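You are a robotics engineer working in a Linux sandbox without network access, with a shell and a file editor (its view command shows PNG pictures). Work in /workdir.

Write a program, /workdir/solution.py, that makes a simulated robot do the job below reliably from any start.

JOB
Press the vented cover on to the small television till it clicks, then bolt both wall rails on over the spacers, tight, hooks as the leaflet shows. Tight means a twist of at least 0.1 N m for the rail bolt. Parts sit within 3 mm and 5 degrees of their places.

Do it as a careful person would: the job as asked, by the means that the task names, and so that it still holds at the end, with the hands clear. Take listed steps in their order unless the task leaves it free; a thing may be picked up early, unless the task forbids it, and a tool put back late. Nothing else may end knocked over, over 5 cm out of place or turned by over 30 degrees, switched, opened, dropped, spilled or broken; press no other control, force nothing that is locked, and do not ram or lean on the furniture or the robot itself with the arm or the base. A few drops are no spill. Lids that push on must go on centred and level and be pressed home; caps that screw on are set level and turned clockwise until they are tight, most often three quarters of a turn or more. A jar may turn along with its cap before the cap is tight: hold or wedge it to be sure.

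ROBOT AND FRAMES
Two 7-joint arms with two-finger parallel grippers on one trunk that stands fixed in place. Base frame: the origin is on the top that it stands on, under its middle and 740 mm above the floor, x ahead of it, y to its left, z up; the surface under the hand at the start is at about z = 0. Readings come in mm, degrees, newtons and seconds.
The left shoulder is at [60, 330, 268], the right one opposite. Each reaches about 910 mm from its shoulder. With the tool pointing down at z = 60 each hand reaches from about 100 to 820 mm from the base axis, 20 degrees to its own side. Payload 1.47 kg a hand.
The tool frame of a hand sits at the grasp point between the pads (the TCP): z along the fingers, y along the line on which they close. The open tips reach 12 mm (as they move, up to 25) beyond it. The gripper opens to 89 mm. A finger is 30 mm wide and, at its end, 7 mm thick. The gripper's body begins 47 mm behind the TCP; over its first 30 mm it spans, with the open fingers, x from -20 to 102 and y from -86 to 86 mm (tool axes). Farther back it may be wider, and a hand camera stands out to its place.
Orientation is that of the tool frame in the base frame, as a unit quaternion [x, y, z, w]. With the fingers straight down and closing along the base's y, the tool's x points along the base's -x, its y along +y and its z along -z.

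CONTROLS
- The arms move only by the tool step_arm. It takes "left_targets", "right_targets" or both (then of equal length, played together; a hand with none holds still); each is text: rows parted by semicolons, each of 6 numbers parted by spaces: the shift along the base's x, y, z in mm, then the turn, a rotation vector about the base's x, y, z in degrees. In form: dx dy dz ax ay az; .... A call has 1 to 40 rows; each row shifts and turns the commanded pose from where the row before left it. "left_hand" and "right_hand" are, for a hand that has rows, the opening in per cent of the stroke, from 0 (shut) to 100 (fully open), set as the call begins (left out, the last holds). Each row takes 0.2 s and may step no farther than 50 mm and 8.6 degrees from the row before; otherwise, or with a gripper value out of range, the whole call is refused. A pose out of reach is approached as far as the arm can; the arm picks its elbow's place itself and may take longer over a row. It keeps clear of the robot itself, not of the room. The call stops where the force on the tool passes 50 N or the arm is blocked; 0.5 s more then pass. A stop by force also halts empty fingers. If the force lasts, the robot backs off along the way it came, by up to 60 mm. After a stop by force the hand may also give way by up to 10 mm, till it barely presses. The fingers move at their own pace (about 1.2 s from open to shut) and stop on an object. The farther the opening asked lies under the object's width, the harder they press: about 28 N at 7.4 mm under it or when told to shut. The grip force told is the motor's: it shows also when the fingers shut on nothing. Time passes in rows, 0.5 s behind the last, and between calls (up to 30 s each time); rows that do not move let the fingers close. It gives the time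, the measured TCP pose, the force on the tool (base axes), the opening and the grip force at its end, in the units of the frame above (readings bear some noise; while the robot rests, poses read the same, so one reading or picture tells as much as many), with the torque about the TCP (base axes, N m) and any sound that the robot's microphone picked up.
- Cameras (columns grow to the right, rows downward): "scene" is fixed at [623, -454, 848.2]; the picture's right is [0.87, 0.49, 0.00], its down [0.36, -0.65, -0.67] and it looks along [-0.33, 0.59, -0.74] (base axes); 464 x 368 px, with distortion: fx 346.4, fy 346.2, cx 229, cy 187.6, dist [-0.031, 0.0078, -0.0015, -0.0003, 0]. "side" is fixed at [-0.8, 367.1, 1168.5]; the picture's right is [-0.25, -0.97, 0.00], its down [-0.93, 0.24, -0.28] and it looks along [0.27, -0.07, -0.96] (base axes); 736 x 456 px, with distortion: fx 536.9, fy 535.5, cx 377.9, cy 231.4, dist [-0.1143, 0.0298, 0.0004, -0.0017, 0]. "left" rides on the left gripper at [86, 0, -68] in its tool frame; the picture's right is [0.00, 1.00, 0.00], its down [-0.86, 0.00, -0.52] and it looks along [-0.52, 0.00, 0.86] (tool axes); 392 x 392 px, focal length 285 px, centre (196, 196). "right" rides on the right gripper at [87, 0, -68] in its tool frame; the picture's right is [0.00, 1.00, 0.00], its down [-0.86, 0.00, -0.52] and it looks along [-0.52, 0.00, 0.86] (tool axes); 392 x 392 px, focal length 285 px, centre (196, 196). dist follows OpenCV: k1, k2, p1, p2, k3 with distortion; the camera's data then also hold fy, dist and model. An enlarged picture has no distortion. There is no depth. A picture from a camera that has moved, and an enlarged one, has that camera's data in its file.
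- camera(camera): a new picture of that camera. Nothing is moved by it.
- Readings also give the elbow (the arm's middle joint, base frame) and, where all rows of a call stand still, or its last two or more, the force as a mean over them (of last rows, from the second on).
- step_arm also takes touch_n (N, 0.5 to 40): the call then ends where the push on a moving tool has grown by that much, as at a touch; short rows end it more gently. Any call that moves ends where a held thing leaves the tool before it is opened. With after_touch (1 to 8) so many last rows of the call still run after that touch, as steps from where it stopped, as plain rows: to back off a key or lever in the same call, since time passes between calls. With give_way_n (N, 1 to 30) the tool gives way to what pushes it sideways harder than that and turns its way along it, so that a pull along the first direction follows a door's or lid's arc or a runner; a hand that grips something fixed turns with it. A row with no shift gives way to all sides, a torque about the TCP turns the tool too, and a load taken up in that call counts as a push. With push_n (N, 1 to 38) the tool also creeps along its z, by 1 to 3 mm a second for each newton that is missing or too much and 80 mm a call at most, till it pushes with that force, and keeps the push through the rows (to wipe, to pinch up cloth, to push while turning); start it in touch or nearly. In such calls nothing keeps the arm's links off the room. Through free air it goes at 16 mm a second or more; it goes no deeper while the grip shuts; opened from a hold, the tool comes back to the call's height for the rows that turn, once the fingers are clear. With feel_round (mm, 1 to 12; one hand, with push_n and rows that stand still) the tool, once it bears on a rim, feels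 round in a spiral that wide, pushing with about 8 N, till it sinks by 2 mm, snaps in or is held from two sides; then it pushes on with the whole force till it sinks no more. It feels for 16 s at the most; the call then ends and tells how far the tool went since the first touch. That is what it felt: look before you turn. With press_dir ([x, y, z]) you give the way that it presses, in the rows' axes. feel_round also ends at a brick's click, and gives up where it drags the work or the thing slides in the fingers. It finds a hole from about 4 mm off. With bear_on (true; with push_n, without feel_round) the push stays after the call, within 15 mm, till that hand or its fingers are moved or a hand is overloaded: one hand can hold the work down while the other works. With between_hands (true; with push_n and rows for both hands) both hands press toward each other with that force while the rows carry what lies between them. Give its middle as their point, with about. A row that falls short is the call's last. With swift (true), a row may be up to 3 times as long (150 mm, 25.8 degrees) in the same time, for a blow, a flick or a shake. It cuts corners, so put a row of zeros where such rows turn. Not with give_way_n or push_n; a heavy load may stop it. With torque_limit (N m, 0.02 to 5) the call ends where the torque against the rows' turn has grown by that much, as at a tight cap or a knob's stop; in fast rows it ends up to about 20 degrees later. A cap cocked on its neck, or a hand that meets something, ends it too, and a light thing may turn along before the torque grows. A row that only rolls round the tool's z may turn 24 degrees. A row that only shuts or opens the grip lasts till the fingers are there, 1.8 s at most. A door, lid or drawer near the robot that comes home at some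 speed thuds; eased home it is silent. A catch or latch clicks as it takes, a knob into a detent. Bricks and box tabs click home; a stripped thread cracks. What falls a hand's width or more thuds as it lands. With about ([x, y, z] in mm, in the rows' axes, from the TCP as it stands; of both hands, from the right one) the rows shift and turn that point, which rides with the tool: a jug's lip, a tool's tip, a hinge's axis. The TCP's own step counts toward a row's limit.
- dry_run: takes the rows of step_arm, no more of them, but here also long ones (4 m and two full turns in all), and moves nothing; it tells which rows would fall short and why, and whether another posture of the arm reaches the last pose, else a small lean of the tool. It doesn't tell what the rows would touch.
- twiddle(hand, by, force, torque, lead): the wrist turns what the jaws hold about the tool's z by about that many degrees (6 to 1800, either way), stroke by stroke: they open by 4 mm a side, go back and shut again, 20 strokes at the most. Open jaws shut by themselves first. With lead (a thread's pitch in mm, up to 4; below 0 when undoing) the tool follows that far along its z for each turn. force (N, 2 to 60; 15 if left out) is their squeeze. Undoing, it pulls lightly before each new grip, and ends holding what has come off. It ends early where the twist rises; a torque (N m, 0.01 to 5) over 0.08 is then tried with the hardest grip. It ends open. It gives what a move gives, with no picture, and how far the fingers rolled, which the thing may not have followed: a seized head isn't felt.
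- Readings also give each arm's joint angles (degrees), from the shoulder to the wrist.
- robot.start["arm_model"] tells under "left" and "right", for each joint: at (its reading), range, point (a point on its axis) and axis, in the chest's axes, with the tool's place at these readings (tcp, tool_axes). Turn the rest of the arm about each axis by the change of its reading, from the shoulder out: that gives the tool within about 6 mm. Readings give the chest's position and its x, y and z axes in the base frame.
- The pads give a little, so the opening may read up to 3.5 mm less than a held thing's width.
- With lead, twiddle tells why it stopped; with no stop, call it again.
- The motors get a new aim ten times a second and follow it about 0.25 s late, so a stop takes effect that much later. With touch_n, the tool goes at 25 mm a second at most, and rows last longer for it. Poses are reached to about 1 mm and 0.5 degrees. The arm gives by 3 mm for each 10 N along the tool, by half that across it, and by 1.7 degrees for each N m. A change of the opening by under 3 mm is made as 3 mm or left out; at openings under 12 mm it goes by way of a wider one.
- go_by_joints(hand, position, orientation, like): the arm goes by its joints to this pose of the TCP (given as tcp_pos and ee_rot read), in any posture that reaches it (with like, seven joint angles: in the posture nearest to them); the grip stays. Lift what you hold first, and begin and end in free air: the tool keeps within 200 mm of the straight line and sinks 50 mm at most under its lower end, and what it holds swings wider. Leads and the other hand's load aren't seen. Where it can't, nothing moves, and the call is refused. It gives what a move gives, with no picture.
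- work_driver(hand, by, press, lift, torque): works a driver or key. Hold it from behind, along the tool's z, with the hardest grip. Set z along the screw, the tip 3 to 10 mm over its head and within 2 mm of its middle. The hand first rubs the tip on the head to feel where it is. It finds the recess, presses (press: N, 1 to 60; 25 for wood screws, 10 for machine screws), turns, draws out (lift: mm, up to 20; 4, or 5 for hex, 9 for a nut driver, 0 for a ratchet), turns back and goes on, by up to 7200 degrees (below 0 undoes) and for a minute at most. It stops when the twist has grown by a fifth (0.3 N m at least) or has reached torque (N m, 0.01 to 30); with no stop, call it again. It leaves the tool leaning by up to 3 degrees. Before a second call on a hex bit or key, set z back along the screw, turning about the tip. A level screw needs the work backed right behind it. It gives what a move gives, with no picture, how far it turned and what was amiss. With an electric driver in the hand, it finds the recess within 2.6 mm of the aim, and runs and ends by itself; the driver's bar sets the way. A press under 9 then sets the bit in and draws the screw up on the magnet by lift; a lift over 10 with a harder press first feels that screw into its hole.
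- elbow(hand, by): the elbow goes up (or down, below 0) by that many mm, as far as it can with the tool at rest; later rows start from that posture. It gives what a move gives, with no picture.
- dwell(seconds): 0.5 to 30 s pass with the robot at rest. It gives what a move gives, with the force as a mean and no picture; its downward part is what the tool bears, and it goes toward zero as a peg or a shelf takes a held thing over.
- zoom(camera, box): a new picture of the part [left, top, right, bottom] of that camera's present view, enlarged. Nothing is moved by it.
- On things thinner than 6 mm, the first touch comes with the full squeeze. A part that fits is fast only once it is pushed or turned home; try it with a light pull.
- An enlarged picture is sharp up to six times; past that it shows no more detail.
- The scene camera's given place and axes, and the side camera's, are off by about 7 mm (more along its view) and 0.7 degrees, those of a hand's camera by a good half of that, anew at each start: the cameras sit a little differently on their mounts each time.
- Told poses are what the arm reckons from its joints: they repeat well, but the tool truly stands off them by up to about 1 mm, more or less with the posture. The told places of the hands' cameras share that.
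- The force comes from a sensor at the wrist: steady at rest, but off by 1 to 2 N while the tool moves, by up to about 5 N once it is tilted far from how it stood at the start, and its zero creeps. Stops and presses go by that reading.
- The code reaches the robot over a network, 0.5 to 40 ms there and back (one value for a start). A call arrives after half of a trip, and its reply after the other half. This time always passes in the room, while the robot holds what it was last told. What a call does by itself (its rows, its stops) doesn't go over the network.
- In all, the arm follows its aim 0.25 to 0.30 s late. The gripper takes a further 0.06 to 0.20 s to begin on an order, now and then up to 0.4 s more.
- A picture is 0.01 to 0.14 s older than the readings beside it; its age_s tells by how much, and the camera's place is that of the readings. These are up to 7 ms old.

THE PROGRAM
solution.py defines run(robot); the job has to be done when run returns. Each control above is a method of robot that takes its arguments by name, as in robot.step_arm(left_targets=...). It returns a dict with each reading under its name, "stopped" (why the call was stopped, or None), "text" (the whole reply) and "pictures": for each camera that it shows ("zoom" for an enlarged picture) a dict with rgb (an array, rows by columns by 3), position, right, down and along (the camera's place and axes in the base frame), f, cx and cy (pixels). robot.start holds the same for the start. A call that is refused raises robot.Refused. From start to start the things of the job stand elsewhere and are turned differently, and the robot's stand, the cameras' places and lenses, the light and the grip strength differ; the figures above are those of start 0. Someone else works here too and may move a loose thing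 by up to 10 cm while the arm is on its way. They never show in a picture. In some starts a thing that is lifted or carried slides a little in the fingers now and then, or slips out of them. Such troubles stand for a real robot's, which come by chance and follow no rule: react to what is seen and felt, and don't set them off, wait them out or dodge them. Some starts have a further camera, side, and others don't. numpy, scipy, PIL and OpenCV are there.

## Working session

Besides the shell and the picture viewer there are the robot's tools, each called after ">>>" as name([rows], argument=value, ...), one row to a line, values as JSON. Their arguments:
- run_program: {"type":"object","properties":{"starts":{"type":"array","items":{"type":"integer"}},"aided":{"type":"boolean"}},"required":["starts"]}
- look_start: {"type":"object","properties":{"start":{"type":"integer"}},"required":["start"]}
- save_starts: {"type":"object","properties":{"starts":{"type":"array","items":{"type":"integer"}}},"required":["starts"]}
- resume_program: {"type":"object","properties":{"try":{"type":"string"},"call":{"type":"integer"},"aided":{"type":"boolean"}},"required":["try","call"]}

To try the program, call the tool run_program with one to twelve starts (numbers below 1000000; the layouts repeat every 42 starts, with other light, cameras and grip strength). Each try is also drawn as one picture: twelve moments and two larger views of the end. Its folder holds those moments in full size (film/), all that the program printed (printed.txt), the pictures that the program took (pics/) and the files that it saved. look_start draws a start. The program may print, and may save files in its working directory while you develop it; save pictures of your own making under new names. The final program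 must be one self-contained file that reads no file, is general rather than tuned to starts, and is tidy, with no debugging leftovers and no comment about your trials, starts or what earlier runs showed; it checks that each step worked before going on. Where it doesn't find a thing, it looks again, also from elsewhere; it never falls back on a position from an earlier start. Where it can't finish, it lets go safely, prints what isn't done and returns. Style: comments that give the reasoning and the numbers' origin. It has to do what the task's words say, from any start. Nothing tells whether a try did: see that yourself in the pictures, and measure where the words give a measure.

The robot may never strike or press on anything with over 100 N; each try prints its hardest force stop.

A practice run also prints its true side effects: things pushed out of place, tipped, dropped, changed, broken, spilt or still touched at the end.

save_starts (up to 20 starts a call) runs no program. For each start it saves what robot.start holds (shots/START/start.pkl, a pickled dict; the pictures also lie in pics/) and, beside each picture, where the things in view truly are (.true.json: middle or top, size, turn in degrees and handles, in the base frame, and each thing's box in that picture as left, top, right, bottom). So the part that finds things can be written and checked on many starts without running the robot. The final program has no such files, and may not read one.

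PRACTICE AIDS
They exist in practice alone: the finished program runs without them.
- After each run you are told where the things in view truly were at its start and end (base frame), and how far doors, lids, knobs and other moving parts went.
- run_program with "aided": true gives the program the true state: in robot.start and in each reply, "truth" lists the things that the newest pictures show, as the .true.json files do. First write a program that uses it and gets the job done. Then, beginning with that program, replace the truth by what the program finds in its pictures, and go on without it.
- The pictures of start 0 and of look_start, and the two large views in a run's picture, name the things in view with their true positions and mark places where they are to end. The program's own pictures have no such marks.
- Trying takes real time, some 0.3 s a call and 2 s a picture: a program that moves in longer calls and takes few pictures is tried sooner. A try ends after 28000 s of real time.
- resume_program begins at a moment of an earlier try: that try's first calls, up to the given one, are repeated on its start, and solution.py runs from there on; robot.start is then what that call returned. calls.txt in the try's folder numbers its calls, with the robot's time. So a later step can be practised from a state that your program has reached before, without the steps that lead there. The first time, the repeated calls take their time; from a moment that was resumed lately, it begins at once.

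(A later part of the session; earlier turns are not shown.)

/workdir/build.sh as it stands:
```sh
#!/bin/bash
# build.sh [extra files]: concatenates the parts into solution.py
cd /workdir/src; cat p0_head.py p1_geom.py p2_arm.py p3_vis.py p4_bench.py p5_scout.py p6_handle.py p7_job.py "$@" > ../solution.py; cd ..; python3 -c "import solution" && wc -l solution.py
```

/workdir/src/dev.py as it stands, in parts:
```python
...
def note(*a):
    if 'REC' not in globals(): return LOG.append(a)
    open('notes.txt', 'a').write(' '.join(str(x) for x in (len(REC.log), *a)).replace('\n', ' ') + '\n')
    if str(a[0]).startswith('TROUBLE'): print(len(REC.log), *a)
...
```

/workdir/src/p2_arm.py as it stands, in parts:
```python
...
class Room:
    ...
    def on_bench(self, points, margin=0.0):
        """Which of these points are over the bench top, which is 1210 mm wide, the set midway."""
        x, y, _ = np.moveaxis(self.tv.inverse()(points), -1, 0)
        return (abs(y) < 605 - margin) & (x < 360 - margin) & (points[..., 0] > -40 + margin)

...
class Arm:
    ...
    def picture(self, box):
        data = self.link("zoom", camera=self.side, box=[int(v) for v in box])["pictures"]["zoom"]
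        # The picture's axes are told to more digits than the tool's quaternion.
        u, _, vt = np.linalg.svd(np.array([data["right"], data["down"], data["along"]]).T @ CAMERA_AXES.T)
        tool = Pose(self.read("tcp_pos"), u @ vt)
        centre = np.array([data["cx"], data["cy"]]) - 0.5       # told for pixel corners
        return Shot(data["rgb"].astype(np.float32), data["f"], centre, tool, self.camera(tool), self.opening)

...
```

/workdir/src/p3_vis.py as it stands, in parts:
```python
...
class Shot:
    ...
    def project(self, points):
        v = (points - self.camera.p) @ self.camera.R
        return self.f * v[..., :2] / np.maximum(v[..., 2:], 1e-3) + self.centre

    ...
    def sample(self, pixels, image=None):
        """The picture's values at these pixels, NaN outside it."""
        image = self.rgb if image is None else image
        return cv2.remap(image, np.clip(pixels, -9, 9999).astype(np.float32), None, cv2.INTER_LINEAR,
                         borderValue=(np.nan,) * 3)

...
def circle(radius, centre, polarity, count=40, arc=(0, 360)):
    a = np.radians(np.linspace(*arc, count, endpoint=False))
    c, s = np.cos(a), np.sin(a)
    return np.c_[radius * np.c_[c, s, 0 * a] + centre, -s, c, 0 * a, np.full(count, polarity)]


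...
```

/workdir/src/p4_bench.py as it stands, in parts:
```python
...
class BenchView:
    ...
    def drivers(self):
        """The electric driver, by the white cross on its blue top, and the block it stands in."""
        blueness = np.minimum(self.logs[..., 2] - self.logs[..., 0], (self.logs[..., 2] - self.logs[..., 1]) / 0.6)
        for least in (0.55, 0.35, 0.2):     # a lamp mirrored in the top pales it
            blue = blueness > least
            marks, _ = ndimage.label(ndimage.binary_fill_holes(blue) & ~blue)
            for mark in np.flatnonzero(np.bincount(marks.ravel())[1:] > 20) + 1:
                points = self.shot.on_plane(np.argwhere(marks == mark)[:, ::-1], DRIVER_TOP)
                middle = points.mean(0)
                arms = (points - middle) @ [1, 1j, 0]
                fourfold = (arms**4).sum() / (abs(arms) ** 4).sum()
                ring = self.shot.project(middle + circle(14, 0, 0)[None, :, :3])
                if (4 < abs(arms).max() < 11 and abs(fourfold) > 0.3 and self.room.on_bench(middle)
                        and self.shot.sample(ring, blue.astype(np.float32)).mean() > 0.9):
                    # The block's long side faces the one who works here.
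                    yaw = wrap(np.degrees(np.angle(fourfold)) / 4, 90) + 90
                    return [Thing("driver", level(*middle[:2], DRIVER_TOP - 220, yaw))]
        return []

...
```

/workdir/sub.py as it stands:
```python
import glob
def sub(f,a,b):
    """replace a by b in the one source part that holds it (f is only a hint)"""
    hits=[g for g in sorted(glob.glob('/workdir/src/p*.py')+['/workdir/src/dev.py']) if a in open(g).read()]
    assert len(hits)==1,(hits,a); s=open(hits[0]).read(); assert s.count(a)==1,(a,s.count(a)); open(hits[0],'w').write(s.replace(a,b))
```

```bash
cd /workdir; cat src/p7_job.py src/dev.py src/x_drop.py; cat /tmp/drv.py
```

```text
# -------------------------------------------------------------------------------------- the job

# Height of each part's underside in its place; a bolt first rests on its thread, 5 mm short of tight.
SEAT = {"cover": 36.5, "spacer": BOSS_TOP, "rail": 69.0, "bolt": 54.0}
ATTEMPTS = 8


class Shifted(Trouble):
    """The set is not where it was measured."""


def hears(reply, *sounds):
    return any(line.startswith("heard") and sound in line for line in reply["text"].splitlines() for sound in sounds)


class Job(Handler):
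    def seat(self, kind, *bosses):
        return self.room.tv * Pose(BOSSES[list(bosses)].mean(0) + SEAT[kind] * UP)

    def uncover(self, arm, boss):
        """Move the hand that is over a boss so that its camera can see the mark there."""
        eye = arm.camera().p - self.mark(boss)
        aside = norm(eye[:2])
        if aside < 45:      # a leaning hand has its camera right over what it holds
            arm.move(arm.aim.shifted(20 * np.cross(arm.aim.R[:, 1], UP)))
        elif self.stages[boss] == "rail" and eye[2] < 1.3 * aside:      # the hook is in the way
            arm.rise(1.3 * aside - eye[2])

    def sight(self, arm, boss, reach=6.0):
        """The level shift from where the mark at a boss ought to be to where this camera sees it.

        The arm's errors differ with its posture, so each place is measured from right over it.
        """
        place = self.find_mark(arm, boss, reach=reach)
        if place is None:
            raise Shifted("the television is not where it was")
        return place - self.mark(boss)

    def fit_cover(self):
        seat = self.seat("cover", 0, 1, 2, 3)
        arm = self.fetch("cover", [seat])
        self.bring(arm, seat)
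        self.hold_at(arm, seat, 14)
        height = self.lower(arm, seat, 2, 6)
        note("cover touch", round(height, 1))
        # Push fits take up to 24 N. If 35 do nothing, the cover rests on something: feel for its seat.
        snapped = any(hears(arm.press(force, **options), "snap", "click")
                      for force, options in ((10, {}), (30, {}), (35, {}), (8, {"feel_round": 4}), (35, {})))
        note("cover", round(arm.load.p[2] - seat.p[2], 1), snapped, arm.read("ft_force"))
        self.check_hold(arm)
        if not snapped:
            arm.rise(10, stride=3)      # the arm's give under that push
            arm.aim = arm.pose
            if not arm.rise(10, stride=1, touch_n=8)["stopped"]:    # it came along with a light pull
                raise Shifted("the cover did not snap on")
        arm.held.fitted = True
        self.let_go(arm, seat, arm.width + 14, 60)

    def fit_spacer(self, boss):
        arm = self.fetch("spacer", [self.seat("spacer", boss)])
        seat = self.bring(arm, self.seat("spacer", boss))
        self.uncover(arm, boss)
        seat = seat.shifted(self.sight(arm, boss))
        self.hold_at(arm, seat, 12)
        height = self.lower(arm, seat, 1, 3)
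        note("spacer touch", round(height, 1))
        if height > 2:      # on the rim of its well in the cover, which is 4.5 mm deep
            arm.press(6, feel_round=3)
            self.check_hold(arm)
            note("spacer felt", round(arm.load.p[2] - seat.p[2], 1))
            if arm.load.p[2] - seat.p[2] > 2.5:
                raise Trouble("the spacer does not go into its well")
        thing, width, thing.fitted = arm.held, arm.width, True
        tool = self.let_go(arm, seat, 26, 40)
        top = self.find_mark(arm, boss, "spacer")
        if top is None or norm((top - seat.p)[:2]) > 2.2:   # one that stands 4.5 mm high shows 2.7 mm off
            self.close_on(arm, thing, tool, width, 26)
            raise Shifted("the spacer does not sit in its well")
        self.stages[boss] = "spacer"
        # Pressing and feeling can shift the set a little; the four spacers tell where it now is.
        self.tops[boss] = self.room.tv.inverse()(top)
        if all(stage == "spacer" for stage in self.stages):
            self.room.tv = self.room.tv * match(BOSSES, self.tops)

    def fit_rail(self, *bosses):
        seat = self.seat("rail", *bosses)
        arm = self.fetch("rail", [seat])
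        self.bring(arm, seat)
        # Held 45 mm aside, the rail leaves the spacer under the camera in view.
        aside = seat.R[:, 1] * 45 * np.sign(seat.inverse()(arm.base)[1])
        self.hold_at(arm, seat.shifted(aside), OVER_SEAT["rail"], within=2)
        aim = seat.shifted(self.sight(arm, min(bosses, key=lambda b: norm(self.mark(b) - arm.camera().p))))
        self.hold_at(arm, aim, OVER_SEAT["rail"], within=2)
        self.hold_at(arm, aim, 14)
        thing, width = arm.held, arm.width
        for _ in range(4):
            height = self.lower(arm, aim, 1, 3)
            note("rail touch", round(height, 1))
            thing.fitted = True
            tool = self.let_go(arm, seat, 42, 90)
            error = self.rail_error(arm, bosses)
            # The bolts will pull the rail into line, but along it their slots leave 3 mm of play.
            note("rail error", error and (error.p[:2].round(1), round(error.yaw, 2)))
            if error and abs(error.p[0]) < 1.4 and abs(error.p[1]) + abs(error.R[1, 0]) * 50 < 1.1:
                for boss in bosses:
                    self.stages[boss] = "rail"
                return
            arm.move(tool.shifted(20 * UP))
            self.close_on(arm, thing, tool, width, 42)
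            if error is None:
                raise Shifted("the rail's slots are not over the spacers")
            aim = level(*arm.load.p[:2], seat.p[2], arm.load.yaw) * error.inverse()
            arm.rise(4, stride=2)
            self.hold_at(arm, aim, 4, within=0.25)
        raise Trouble("the rail does not stay in its place")

    def rail_error(self, arm, bosses):
        """A rail's pose as counted from the bores of its two spacers, or None where they do not show."""
        offsets = []
        for boss in bosses:
            place = Pose(self.mark(boss, "rail"), self.room.tv.R)
            found = find_slot(arm.look(place.p, 36), place)
            if not found:
                return None
            offsets.append(np.subtract(*found) @ place.R)
        ends = BOSSES[list(bosses)] * [1, 0, 0]
        return match(ends, ends + offsets)

    def fit_bolt(self, boss):
        arm = self.fetch("bolt", [self.seat("bolt", boss)])
        seat = self.bring(arm, self.seat("bolt", boss))
        place = Pose(self.mark(boss), self.room.tv.R)
        self.uncover(arm, boss)
        found = find_slot(arm.look(place.p, 36), place)
        if not found:
            raise Shifted("the slot for the bolt is not where it was")
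        slot, bore = found
        seat = seat.shifted(bore - place.p)
        # The slot is only 1 mm wider than the bolt: go in at its middle and draw the rail into line.
        self.hold_at(arm, seat.shifted(0.7 * ((slot - bore) @ place.R[:, 1]) * place.R[:, 1]), 21)
        height = self.lower(arm, seat, 1, 2.5)
        note("bolt touch", round(height, 1), (bore - place.p)[:2].round(1))
        if 3 < height < 16:     # on the spacer; the rail's floor would stop it at 17
            self.hold_at(arm, seat, height + 0.5, within=0.3)
            height = self.lower(arm, seat, 1, 2.5)
            note("bolt touch 2", round(height, 1))
        if height > 3:
            arm.press(4, feel_round=3)
            self.check_hold(arm)
            note("bolt felt", round(arm.load.p[2] - seat.p[2], 1))
            if arm.load.p[2] - seat.p[2] > 11:      # any lower, it is in the bore and drops once let go
                raise Trouble("the bolt does not go into its hole")
        # Opened by 3 mm, the fingers are still 1 mm clear of the rail's walls.
        arm.held.fitted = True
        self.let_go(arm, seat, 14, 40)
        head = self.find_mark(arm, boss, "bolt")
        if head is None:
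            raise Trouble("the bolt is not in its hole")
        self.stages[boss] = "bolt"

    def tighten(self, boss):
        heads = [self.room.tv * Pose(place + MARKS["bolt"][0] * UP) for place in BOSSES]
        arm = self.fetch("driver", heads)
        head = self.bring(arm, heads[boss])
        head = head.shifted(self.sight(arm, boss, reach=12))
        self.hold_at(arm, head, 6, within=0.7)
        # The driver's clutch clicks when the bolt is tight. Its bit is then 2.7 mm in the head.
        reply = self.link("work_driver", hand=arm.side, by=3600, press=12, lift=4)
        arm.aim = arm.pose
        tool, depth = arm.pose, MARKS["tight"][0] - arm.load.p[2]
        note("drive", round(head.tilt, 1), round(depth, 1), (arm.load.p - head.p)[:2].round(1), arm.read("wrist_torque"), [l for l in reply["text"].split("\n") if l.startswith(("heard", "stopped"))])
        arm.move(arm.aim * level(0, 0, -7), stride=0.7)     # eased out: a jerk can drag the set along
        arm.rise(OVER_SEAT["driver"], stride=10)
        arm.aim = arm.pose
        self.measure_grip(arm)      # the driver may have slid in the fingers on its way down
        depth = max(depth, MARKS["tight"][0] - (tool * arm.grip).p[2])
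        if "twist has grown" not in reply["text"] or depth < 0.5:
            raise Trouble("the bolt was not driven home")
        self.stages[boss] = "tight"

    def put_driver_back(self):
        for arm in self.arms:
            if arm.held:
                self.set_down(arm)

    def persist(self, step, *arguments):
        """Try a step till it works, with a fresh look or a fresh grip after each failure."""
        for attempt in range(ATTEMPTS):
            try:
                return step(*arguments)
            except Trouble as trouble:
                reason = trouble
                note("TROUBLE", step.__name__, arguments, trouble)
                peek(None)
            with suppress(Trouble):
                self.back_off()
            with suppress(Trouble):
                if isinstance(reason, Shifted):
                    self.find_tv_again()
                for arm in self.arms:
                    if arm.held and attempt % 3 == 2:
                        self.set_down(arm)
        raise reason

    def back_off(self):
        """Draw the hands up from the work."""
        for arm in self.arms:
            lowest = arm.load.p[2] if arm.held else arm.pose.p[2] - 25
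            if lowest < 110:
                arm.rise(8, stride=2)
                arm.rise(110 - lowest, stride=15)
                arm.aim = arm.pose
            self.check_hold(arm)

    def prepare(self):
        for arm in self.arms:       # clear of the driver and the leaflet, wherever they are
            arm.rise(max(1.0, 330 - arm.pose.p[2]))
        self.find_tv()
        for arm in self.arms:
            self.calibrate(arm)
        self.survey(lambda: all(len(self.loose(kind)) >= count for kind, count in NEEDED.items()))
        self.room.surveyed = True

    def run(self):
        steps = [("find the television and the parts", self.prepare), ("press the cover on", self.fit_cover)]
        steps += [(f"set spacer {i + 1}", self.fit_spacer, i) for i in range(4)]
        steps += [("lay the left rail", self.fit_rail, 2, 3), ("lay the right rail", self.fit_rail, 0, 1)]
        steps += [(f"put in bolt {i + 1}", self.fit_bolt, i) for i in range(4)]
        steps += [(f"tighten bolt {i + 1}", self.tighten, i) for i in range(4)]
        steps += [("put the driver back", self.put_driver_back)]
        try:
            while steps:
                self.persist(*steps[0][1:])
                steps.pop(0)
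            print("Done: the cover is on and both rails are bolted tight.")
        except Trouble as trouble:
            print(f"Stopped, as {trouble}. Not done:", ", ".join(name for name, *_ in steps))
        for arm in self.arms:
            if arm.held:
                with suppress(Trouble):
                    self.set_down(arm)
            with suppress(Trouble):
                arm.park()


def run(robot):
    Job(robot).run()


# ===== development only: record every call for offline replay
import pickle, time, traceback
class Rec:
    def __init__(s, robot):
        s._r = robot; s.start = robot.start; s.Refused = robot.Refused; s.log = []
    def __getattr__(s, name):
        def call(**kw):
            try:
                r = getattr(s._r, name)(**kw)
            except s._r.Refused as e:
                s.log.append((name, kw, str(e))); raise
            keep = dict(r); keep['pictures'] = {k: dict(p, rgb=cv2.imencode('.png', p['rgb'])[1]) for k, p in r.get('pictures', {}).items()}
            s.log.append((name, kw, keep))
            return r
        return call
_run = run
def run(robot):
    global REC
    REC = rec = Rec(robot); t0 = time.process_time()
    try:
        _run(rec)
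    except Exception:
        print(traceback.format_exc()[-1500:])
    finally:
        pickle.dump((robot.start, rec.log), open('rec.pkl', 'wb'))
        print('calls', len(rec.log), 'cpu', round(time.process_time() - t0))
LOG = []
def note(*a):
    if 'REC' not in globals(): return LOG.append(a)
    open('notes.txt', 'a').write(' '.join(str(x) for x in (len(REC.log), *a)).replace('\n', ' ') + '\n')
    if str(a[0]).startswith('TROUBLE'): print(len(REC.log), *a)
NAMES = {'spacer': 'rail spacer', 'bolt': 'rail bolt', 'rail': 'short wall rail', 'cover': 'vented cover', 'driver': 'electric cross screwdriver'}
def peek(arm):
    """aided runs only: log the true pose of the held thing against the believed one"""
    if 'truth' not in REC.start: return
    if arm is None or arm.held is None:
        T = REC._r.camera(camera='scene')['truth']; T = T['things'] if isinstance(T, dict) else T
        note('truth', [(t['name'][-8:], t['centre'], t.get('yaw'), t.get('tilt')) for t in T]); return
    T = REC._r.camera(camera=arm.side)['truth']; T = T['things'] if isinstance(T, dict) else T
    k = arm.held.kind; pose = arm.pose * arm.grip
    mid = pose([0, 0, {'spacer': 7, 'bolt': 13, 'rail': 13, 'cover': 19.5, 'driver': 153}[k]])
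    c = [t for t in T if t['name'] == NAMES[k]]
    if not c: note('peek', k, 'unseen'); return
    t = min(c, key=lambda t: norm(t['centre'] - mid))
    note('peek', k, 'off(tool)', ((t['centre'] - mid) @ arm.pose.R).round(1), 'tilt', t.get('tilt'), round(pose.tilt, 1), 'yaw', round(wrap(t['yaw'] - pose.yaw, 90)) if k in ('rail', 'cover', 'driver') else '')
# ===== development only: let go of a part once in each step, to practise the recovery
import random
DROPS = {'spacer': (8, 60), 'bolt': (8, 60)}
_persist, _take = Job.persist, Handler.take
def persist(self, step, *a):
    self.drop = True
    return _persist(self, step, *a)
def take(self, grasp):
    was_toppled = grasp.thing.toppled
    _take(self, grasp)
    kind, arm = grasp.thing.kind, grasp.arm
    if self.drop and kind in DROPS and not was_toppled:
        self.drop = False
        h = random.uniform(*DROPS[kind])
        arm.rise(h - arm.load.p[2] + arm.home.p[2])
        note('DROP', kind, round(h), arm.load.p.round())
        arm.step([STILL] + [np.r_[0, 0, 30, 0, 0, 0]] * 2, arm.width + 8); arm.set_opening(0)
        self.check_hold(arm)
Job.persist, Handler.take = persist, take
import sys,pickle,warnings; sys.path.insert(0,'/tmp'); sys.path.insert(0,'/workdir'); warnings.simplefilter('ignore')
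from hook import *
def go(d):
    out=[]
    for n,shot,room,T in scans(m,d):
        f=m.BenchView(shot,room).drivers(); t=[t for t in T if t['kind']=='driver']
        if f: out.append((d[5:],n,'ok' if t and m.norm(f[0].pose.p[:2]-t[0]['centre'][:2])<8 else 'PHANTOM %s'%f[0].pose.p.round()))
        elif t and shot.shows(np.r_[t[0]['centre'][:2],226],25) and not shot.is_behind_finger(np.r_[t[0]['centre'][:2],226]): out.append((d[5:],n,'miss'))
    st,log=load(d); errs={}
    for l in open(d+'/notes.txt'):
        w=l.split()
        if w[1]=='cal':
            a,b=re.findall(r'\[.*?\]',l); errs[w[2]]=np.array(eval(a)); tv=eval(b)
    room=m.Room(); room.tv=m.level(tv[0],tv[1],0,tv[3])
    calls={int(l.split()[0]) for l in open(d+'/notes.txt') if 'measure driver' in l}
    for n,side,shot,rd,raw in shots(log,st,m,errs):
        if n in calls: out.append((d[5:],n,'ok' if m.BenchView(shot,room).drivers() else 'closemiss'))
    return out
from multiprocessing import Pool
with Pool(2) as p: R=[r for o in p.map(go,sys.argv[1:],1) for r in o]
print(sum(r[2]=='ok' for r in R),[r for r in R if r[2]!='ok'])
```

```bash
cd /workdir; cat > /tmp/e.py <<'EOF'
from sub import sub
sub('', '''                ring = self.shot.project(middle + circle(14, 0, 0)[None, :, :3])
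                if (4 < abs(arms).max() < 11 and abs(fourfold) > 0.3 and self.room.on_bench(middle)
                        and self.shot.sample(ring, blue.astype(np.float32)).mean() > 0.9):
''', '''                ring = self.shot.project(middle + circle(14, 0, 0)[None, :, :3])
                red = self.logs[..., 0]
                if (4 < abs(arms).max() < 11 and abs(fourfold) > 0.3 and self.room.on_bench(middle)
                        and self.shot.sample(ring, blue.astype(np.float32)).mean() > 0.9
                        and red[marks == mark].mean() > self.shot.sample(ring, red).mean() + 0.25):
                    note("cross", least, round(red[marks == mark].mean() - self.shot.sample(ring, red).mean(), 2))
''')
EOF
PYTHONPATH=/workdir python3 /tmp/e.py; ./build.sh dev.py; sed -i "s/^print(sum.*/print(sum(r[2]=='ok' for r in R),[r for r in R if r[2]!='ok'])/" /tmp/drv.py; sed -i "s/^    return out$/    print(d[5:], sorted((a[2],a[1]) for a in m.LOG if a[0]=='cross')[:3]); m.LOG.clear(); return out/" /tmp/drv.py; time python3 /tmp/drv.py runs/025_* runs/030_* runs/031_* | sed 's/np.float32//g'
```

```text
2024 solution.py
025_start124 [((0.94), 0.55), ((1.03), 0.55), ((1.03), 0.55)]
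025_start125 [((0.94), 0.55), ((1.23), 0.55), ((1.3), 0.55)]
025_start126 [((0.98), 0.55)]
025_start127 [((0.62), 0.55), ((0.95), 0.55), ((1.02), 0.55)]
025_start128 [((0.94), 0.55), ((1.16), 0.55), ((1.2), 0.55)]
025_start129 [((0.83), 0.55), ((1.04), 0.55), ((1.12), 0.55)]
025_start130 [((0.96), 0.55), ((0.99), 0.55), ((1.05), 0.55)]
025_start131 [((0.91), 0.55), ((1.0), 0.55), ((1.12), 0.55)]
025_start133 [((0.46), 0.55)]
030_start178 [((1.02), 0.55), ((1.08), 0.55), ((1.09), 0.55)]
030_start181 [((0.69), 0.55), ((0.8), 0.35), ((0.95), 0.55)]
030_start186 [((0.9), 0.55), ((0.98), 0.55), ((1.03), 0.55)]
030_start188 [((0.95), 0.55), ((1.06), 0.55), ((1.11), 0.55)]
030_start190 [((0.6), 0.55), ((1.01), 0.55), ((1.07), 0.55)]
030_start193 [((0.99), 0.55), ((1.14), 0.55), ((1.25), 0.55)]
031_start195 [((0.88), 0.55), ((0.98), 0.55), ((1.04), 0.55)]
031_start197 [((0.67), 0.35), ((0.68), 0.35), ((0.68), 0.55)]
031_start200 [((0.83), 0.55), ((0.89), 0.55), ((0.9), 0.55)]
031_start201 [((0.75), 0.55), ((0.87), 0.55), ((1.06), 0.55)]
031_start203 [((0.89), 0.55), ((1.21), 0.55), ((1.25), 0.55)]
031_start223 [((0.79), 0.55), ((0.92), 0.55), ((1.0), 0.55)]
025_start118 [((0.86), 0.55), ((0.88), 0.55), ((0.89), 0.55)]
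025_start132 [((1.01), 0.55)]
025_start134 [((0.96), 0.55), ((0.97), 0.55), ((1.06), 0.55)]
030_start177 [((0.8), 0.55), ((0.99), 0.55), ((1.08), 0.55)]
030_start180 [((0.88), 0.55), ((0.98), 0.55), ((1.0), 0.55)]
030_start183 [((0.77), 0.55), ((0.89), 0.55), ((0.95), 0.55)]
030_start187 [((0.91), 0.55), ((0.97), 0.55), ((1.01), 0.55)]
030_start189 [((1.01), 0.55), ((1.16), 0.55), ((1.19), 0.55)]
030_start192 [((0.68), 0.55), ((0.69), 0.55), ((0.94), 0.55)]
031_start194 [((0.82), 0.55), ((1.2), 0.55), ((1.23), 0.55)]
031_start196 [((0.7), 0.55), ((1.06), 0.55), ((1.09), 0.55)]
031_start198 [((0.78), 0.55), ((0.94), 0.55), ((0.97), 0.55)]
031_start199 [((0.94), 0.55), ((1.0), 0.55), ((1.01), 0.55)]
031_start202 [((0.96), 0.55), ((1.0), 0.55), ((1.04), 0.55)]
031_start204 [((0.78), 0.55), ((0.78), 0.55), ((0.86), 0.55)]
148 [('025_start118', 259, 'miss')]
real	0m34.151s
user	1m4.442s
sys	0m2.068s
```

```bash
cd /workdir; cat > /tmp/e.py <<'EOF'
from sub import sub
sub('', '''                    note("cross", least, round(red[marks == mark].mean() - self.shot.sample(ring, red).mean(), 2))
''', '')
EOF
PYTHONPATH=/workdir python3 /tmp/e.py; ./build.sh dev.py
```

```text
2023 solution.py
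```

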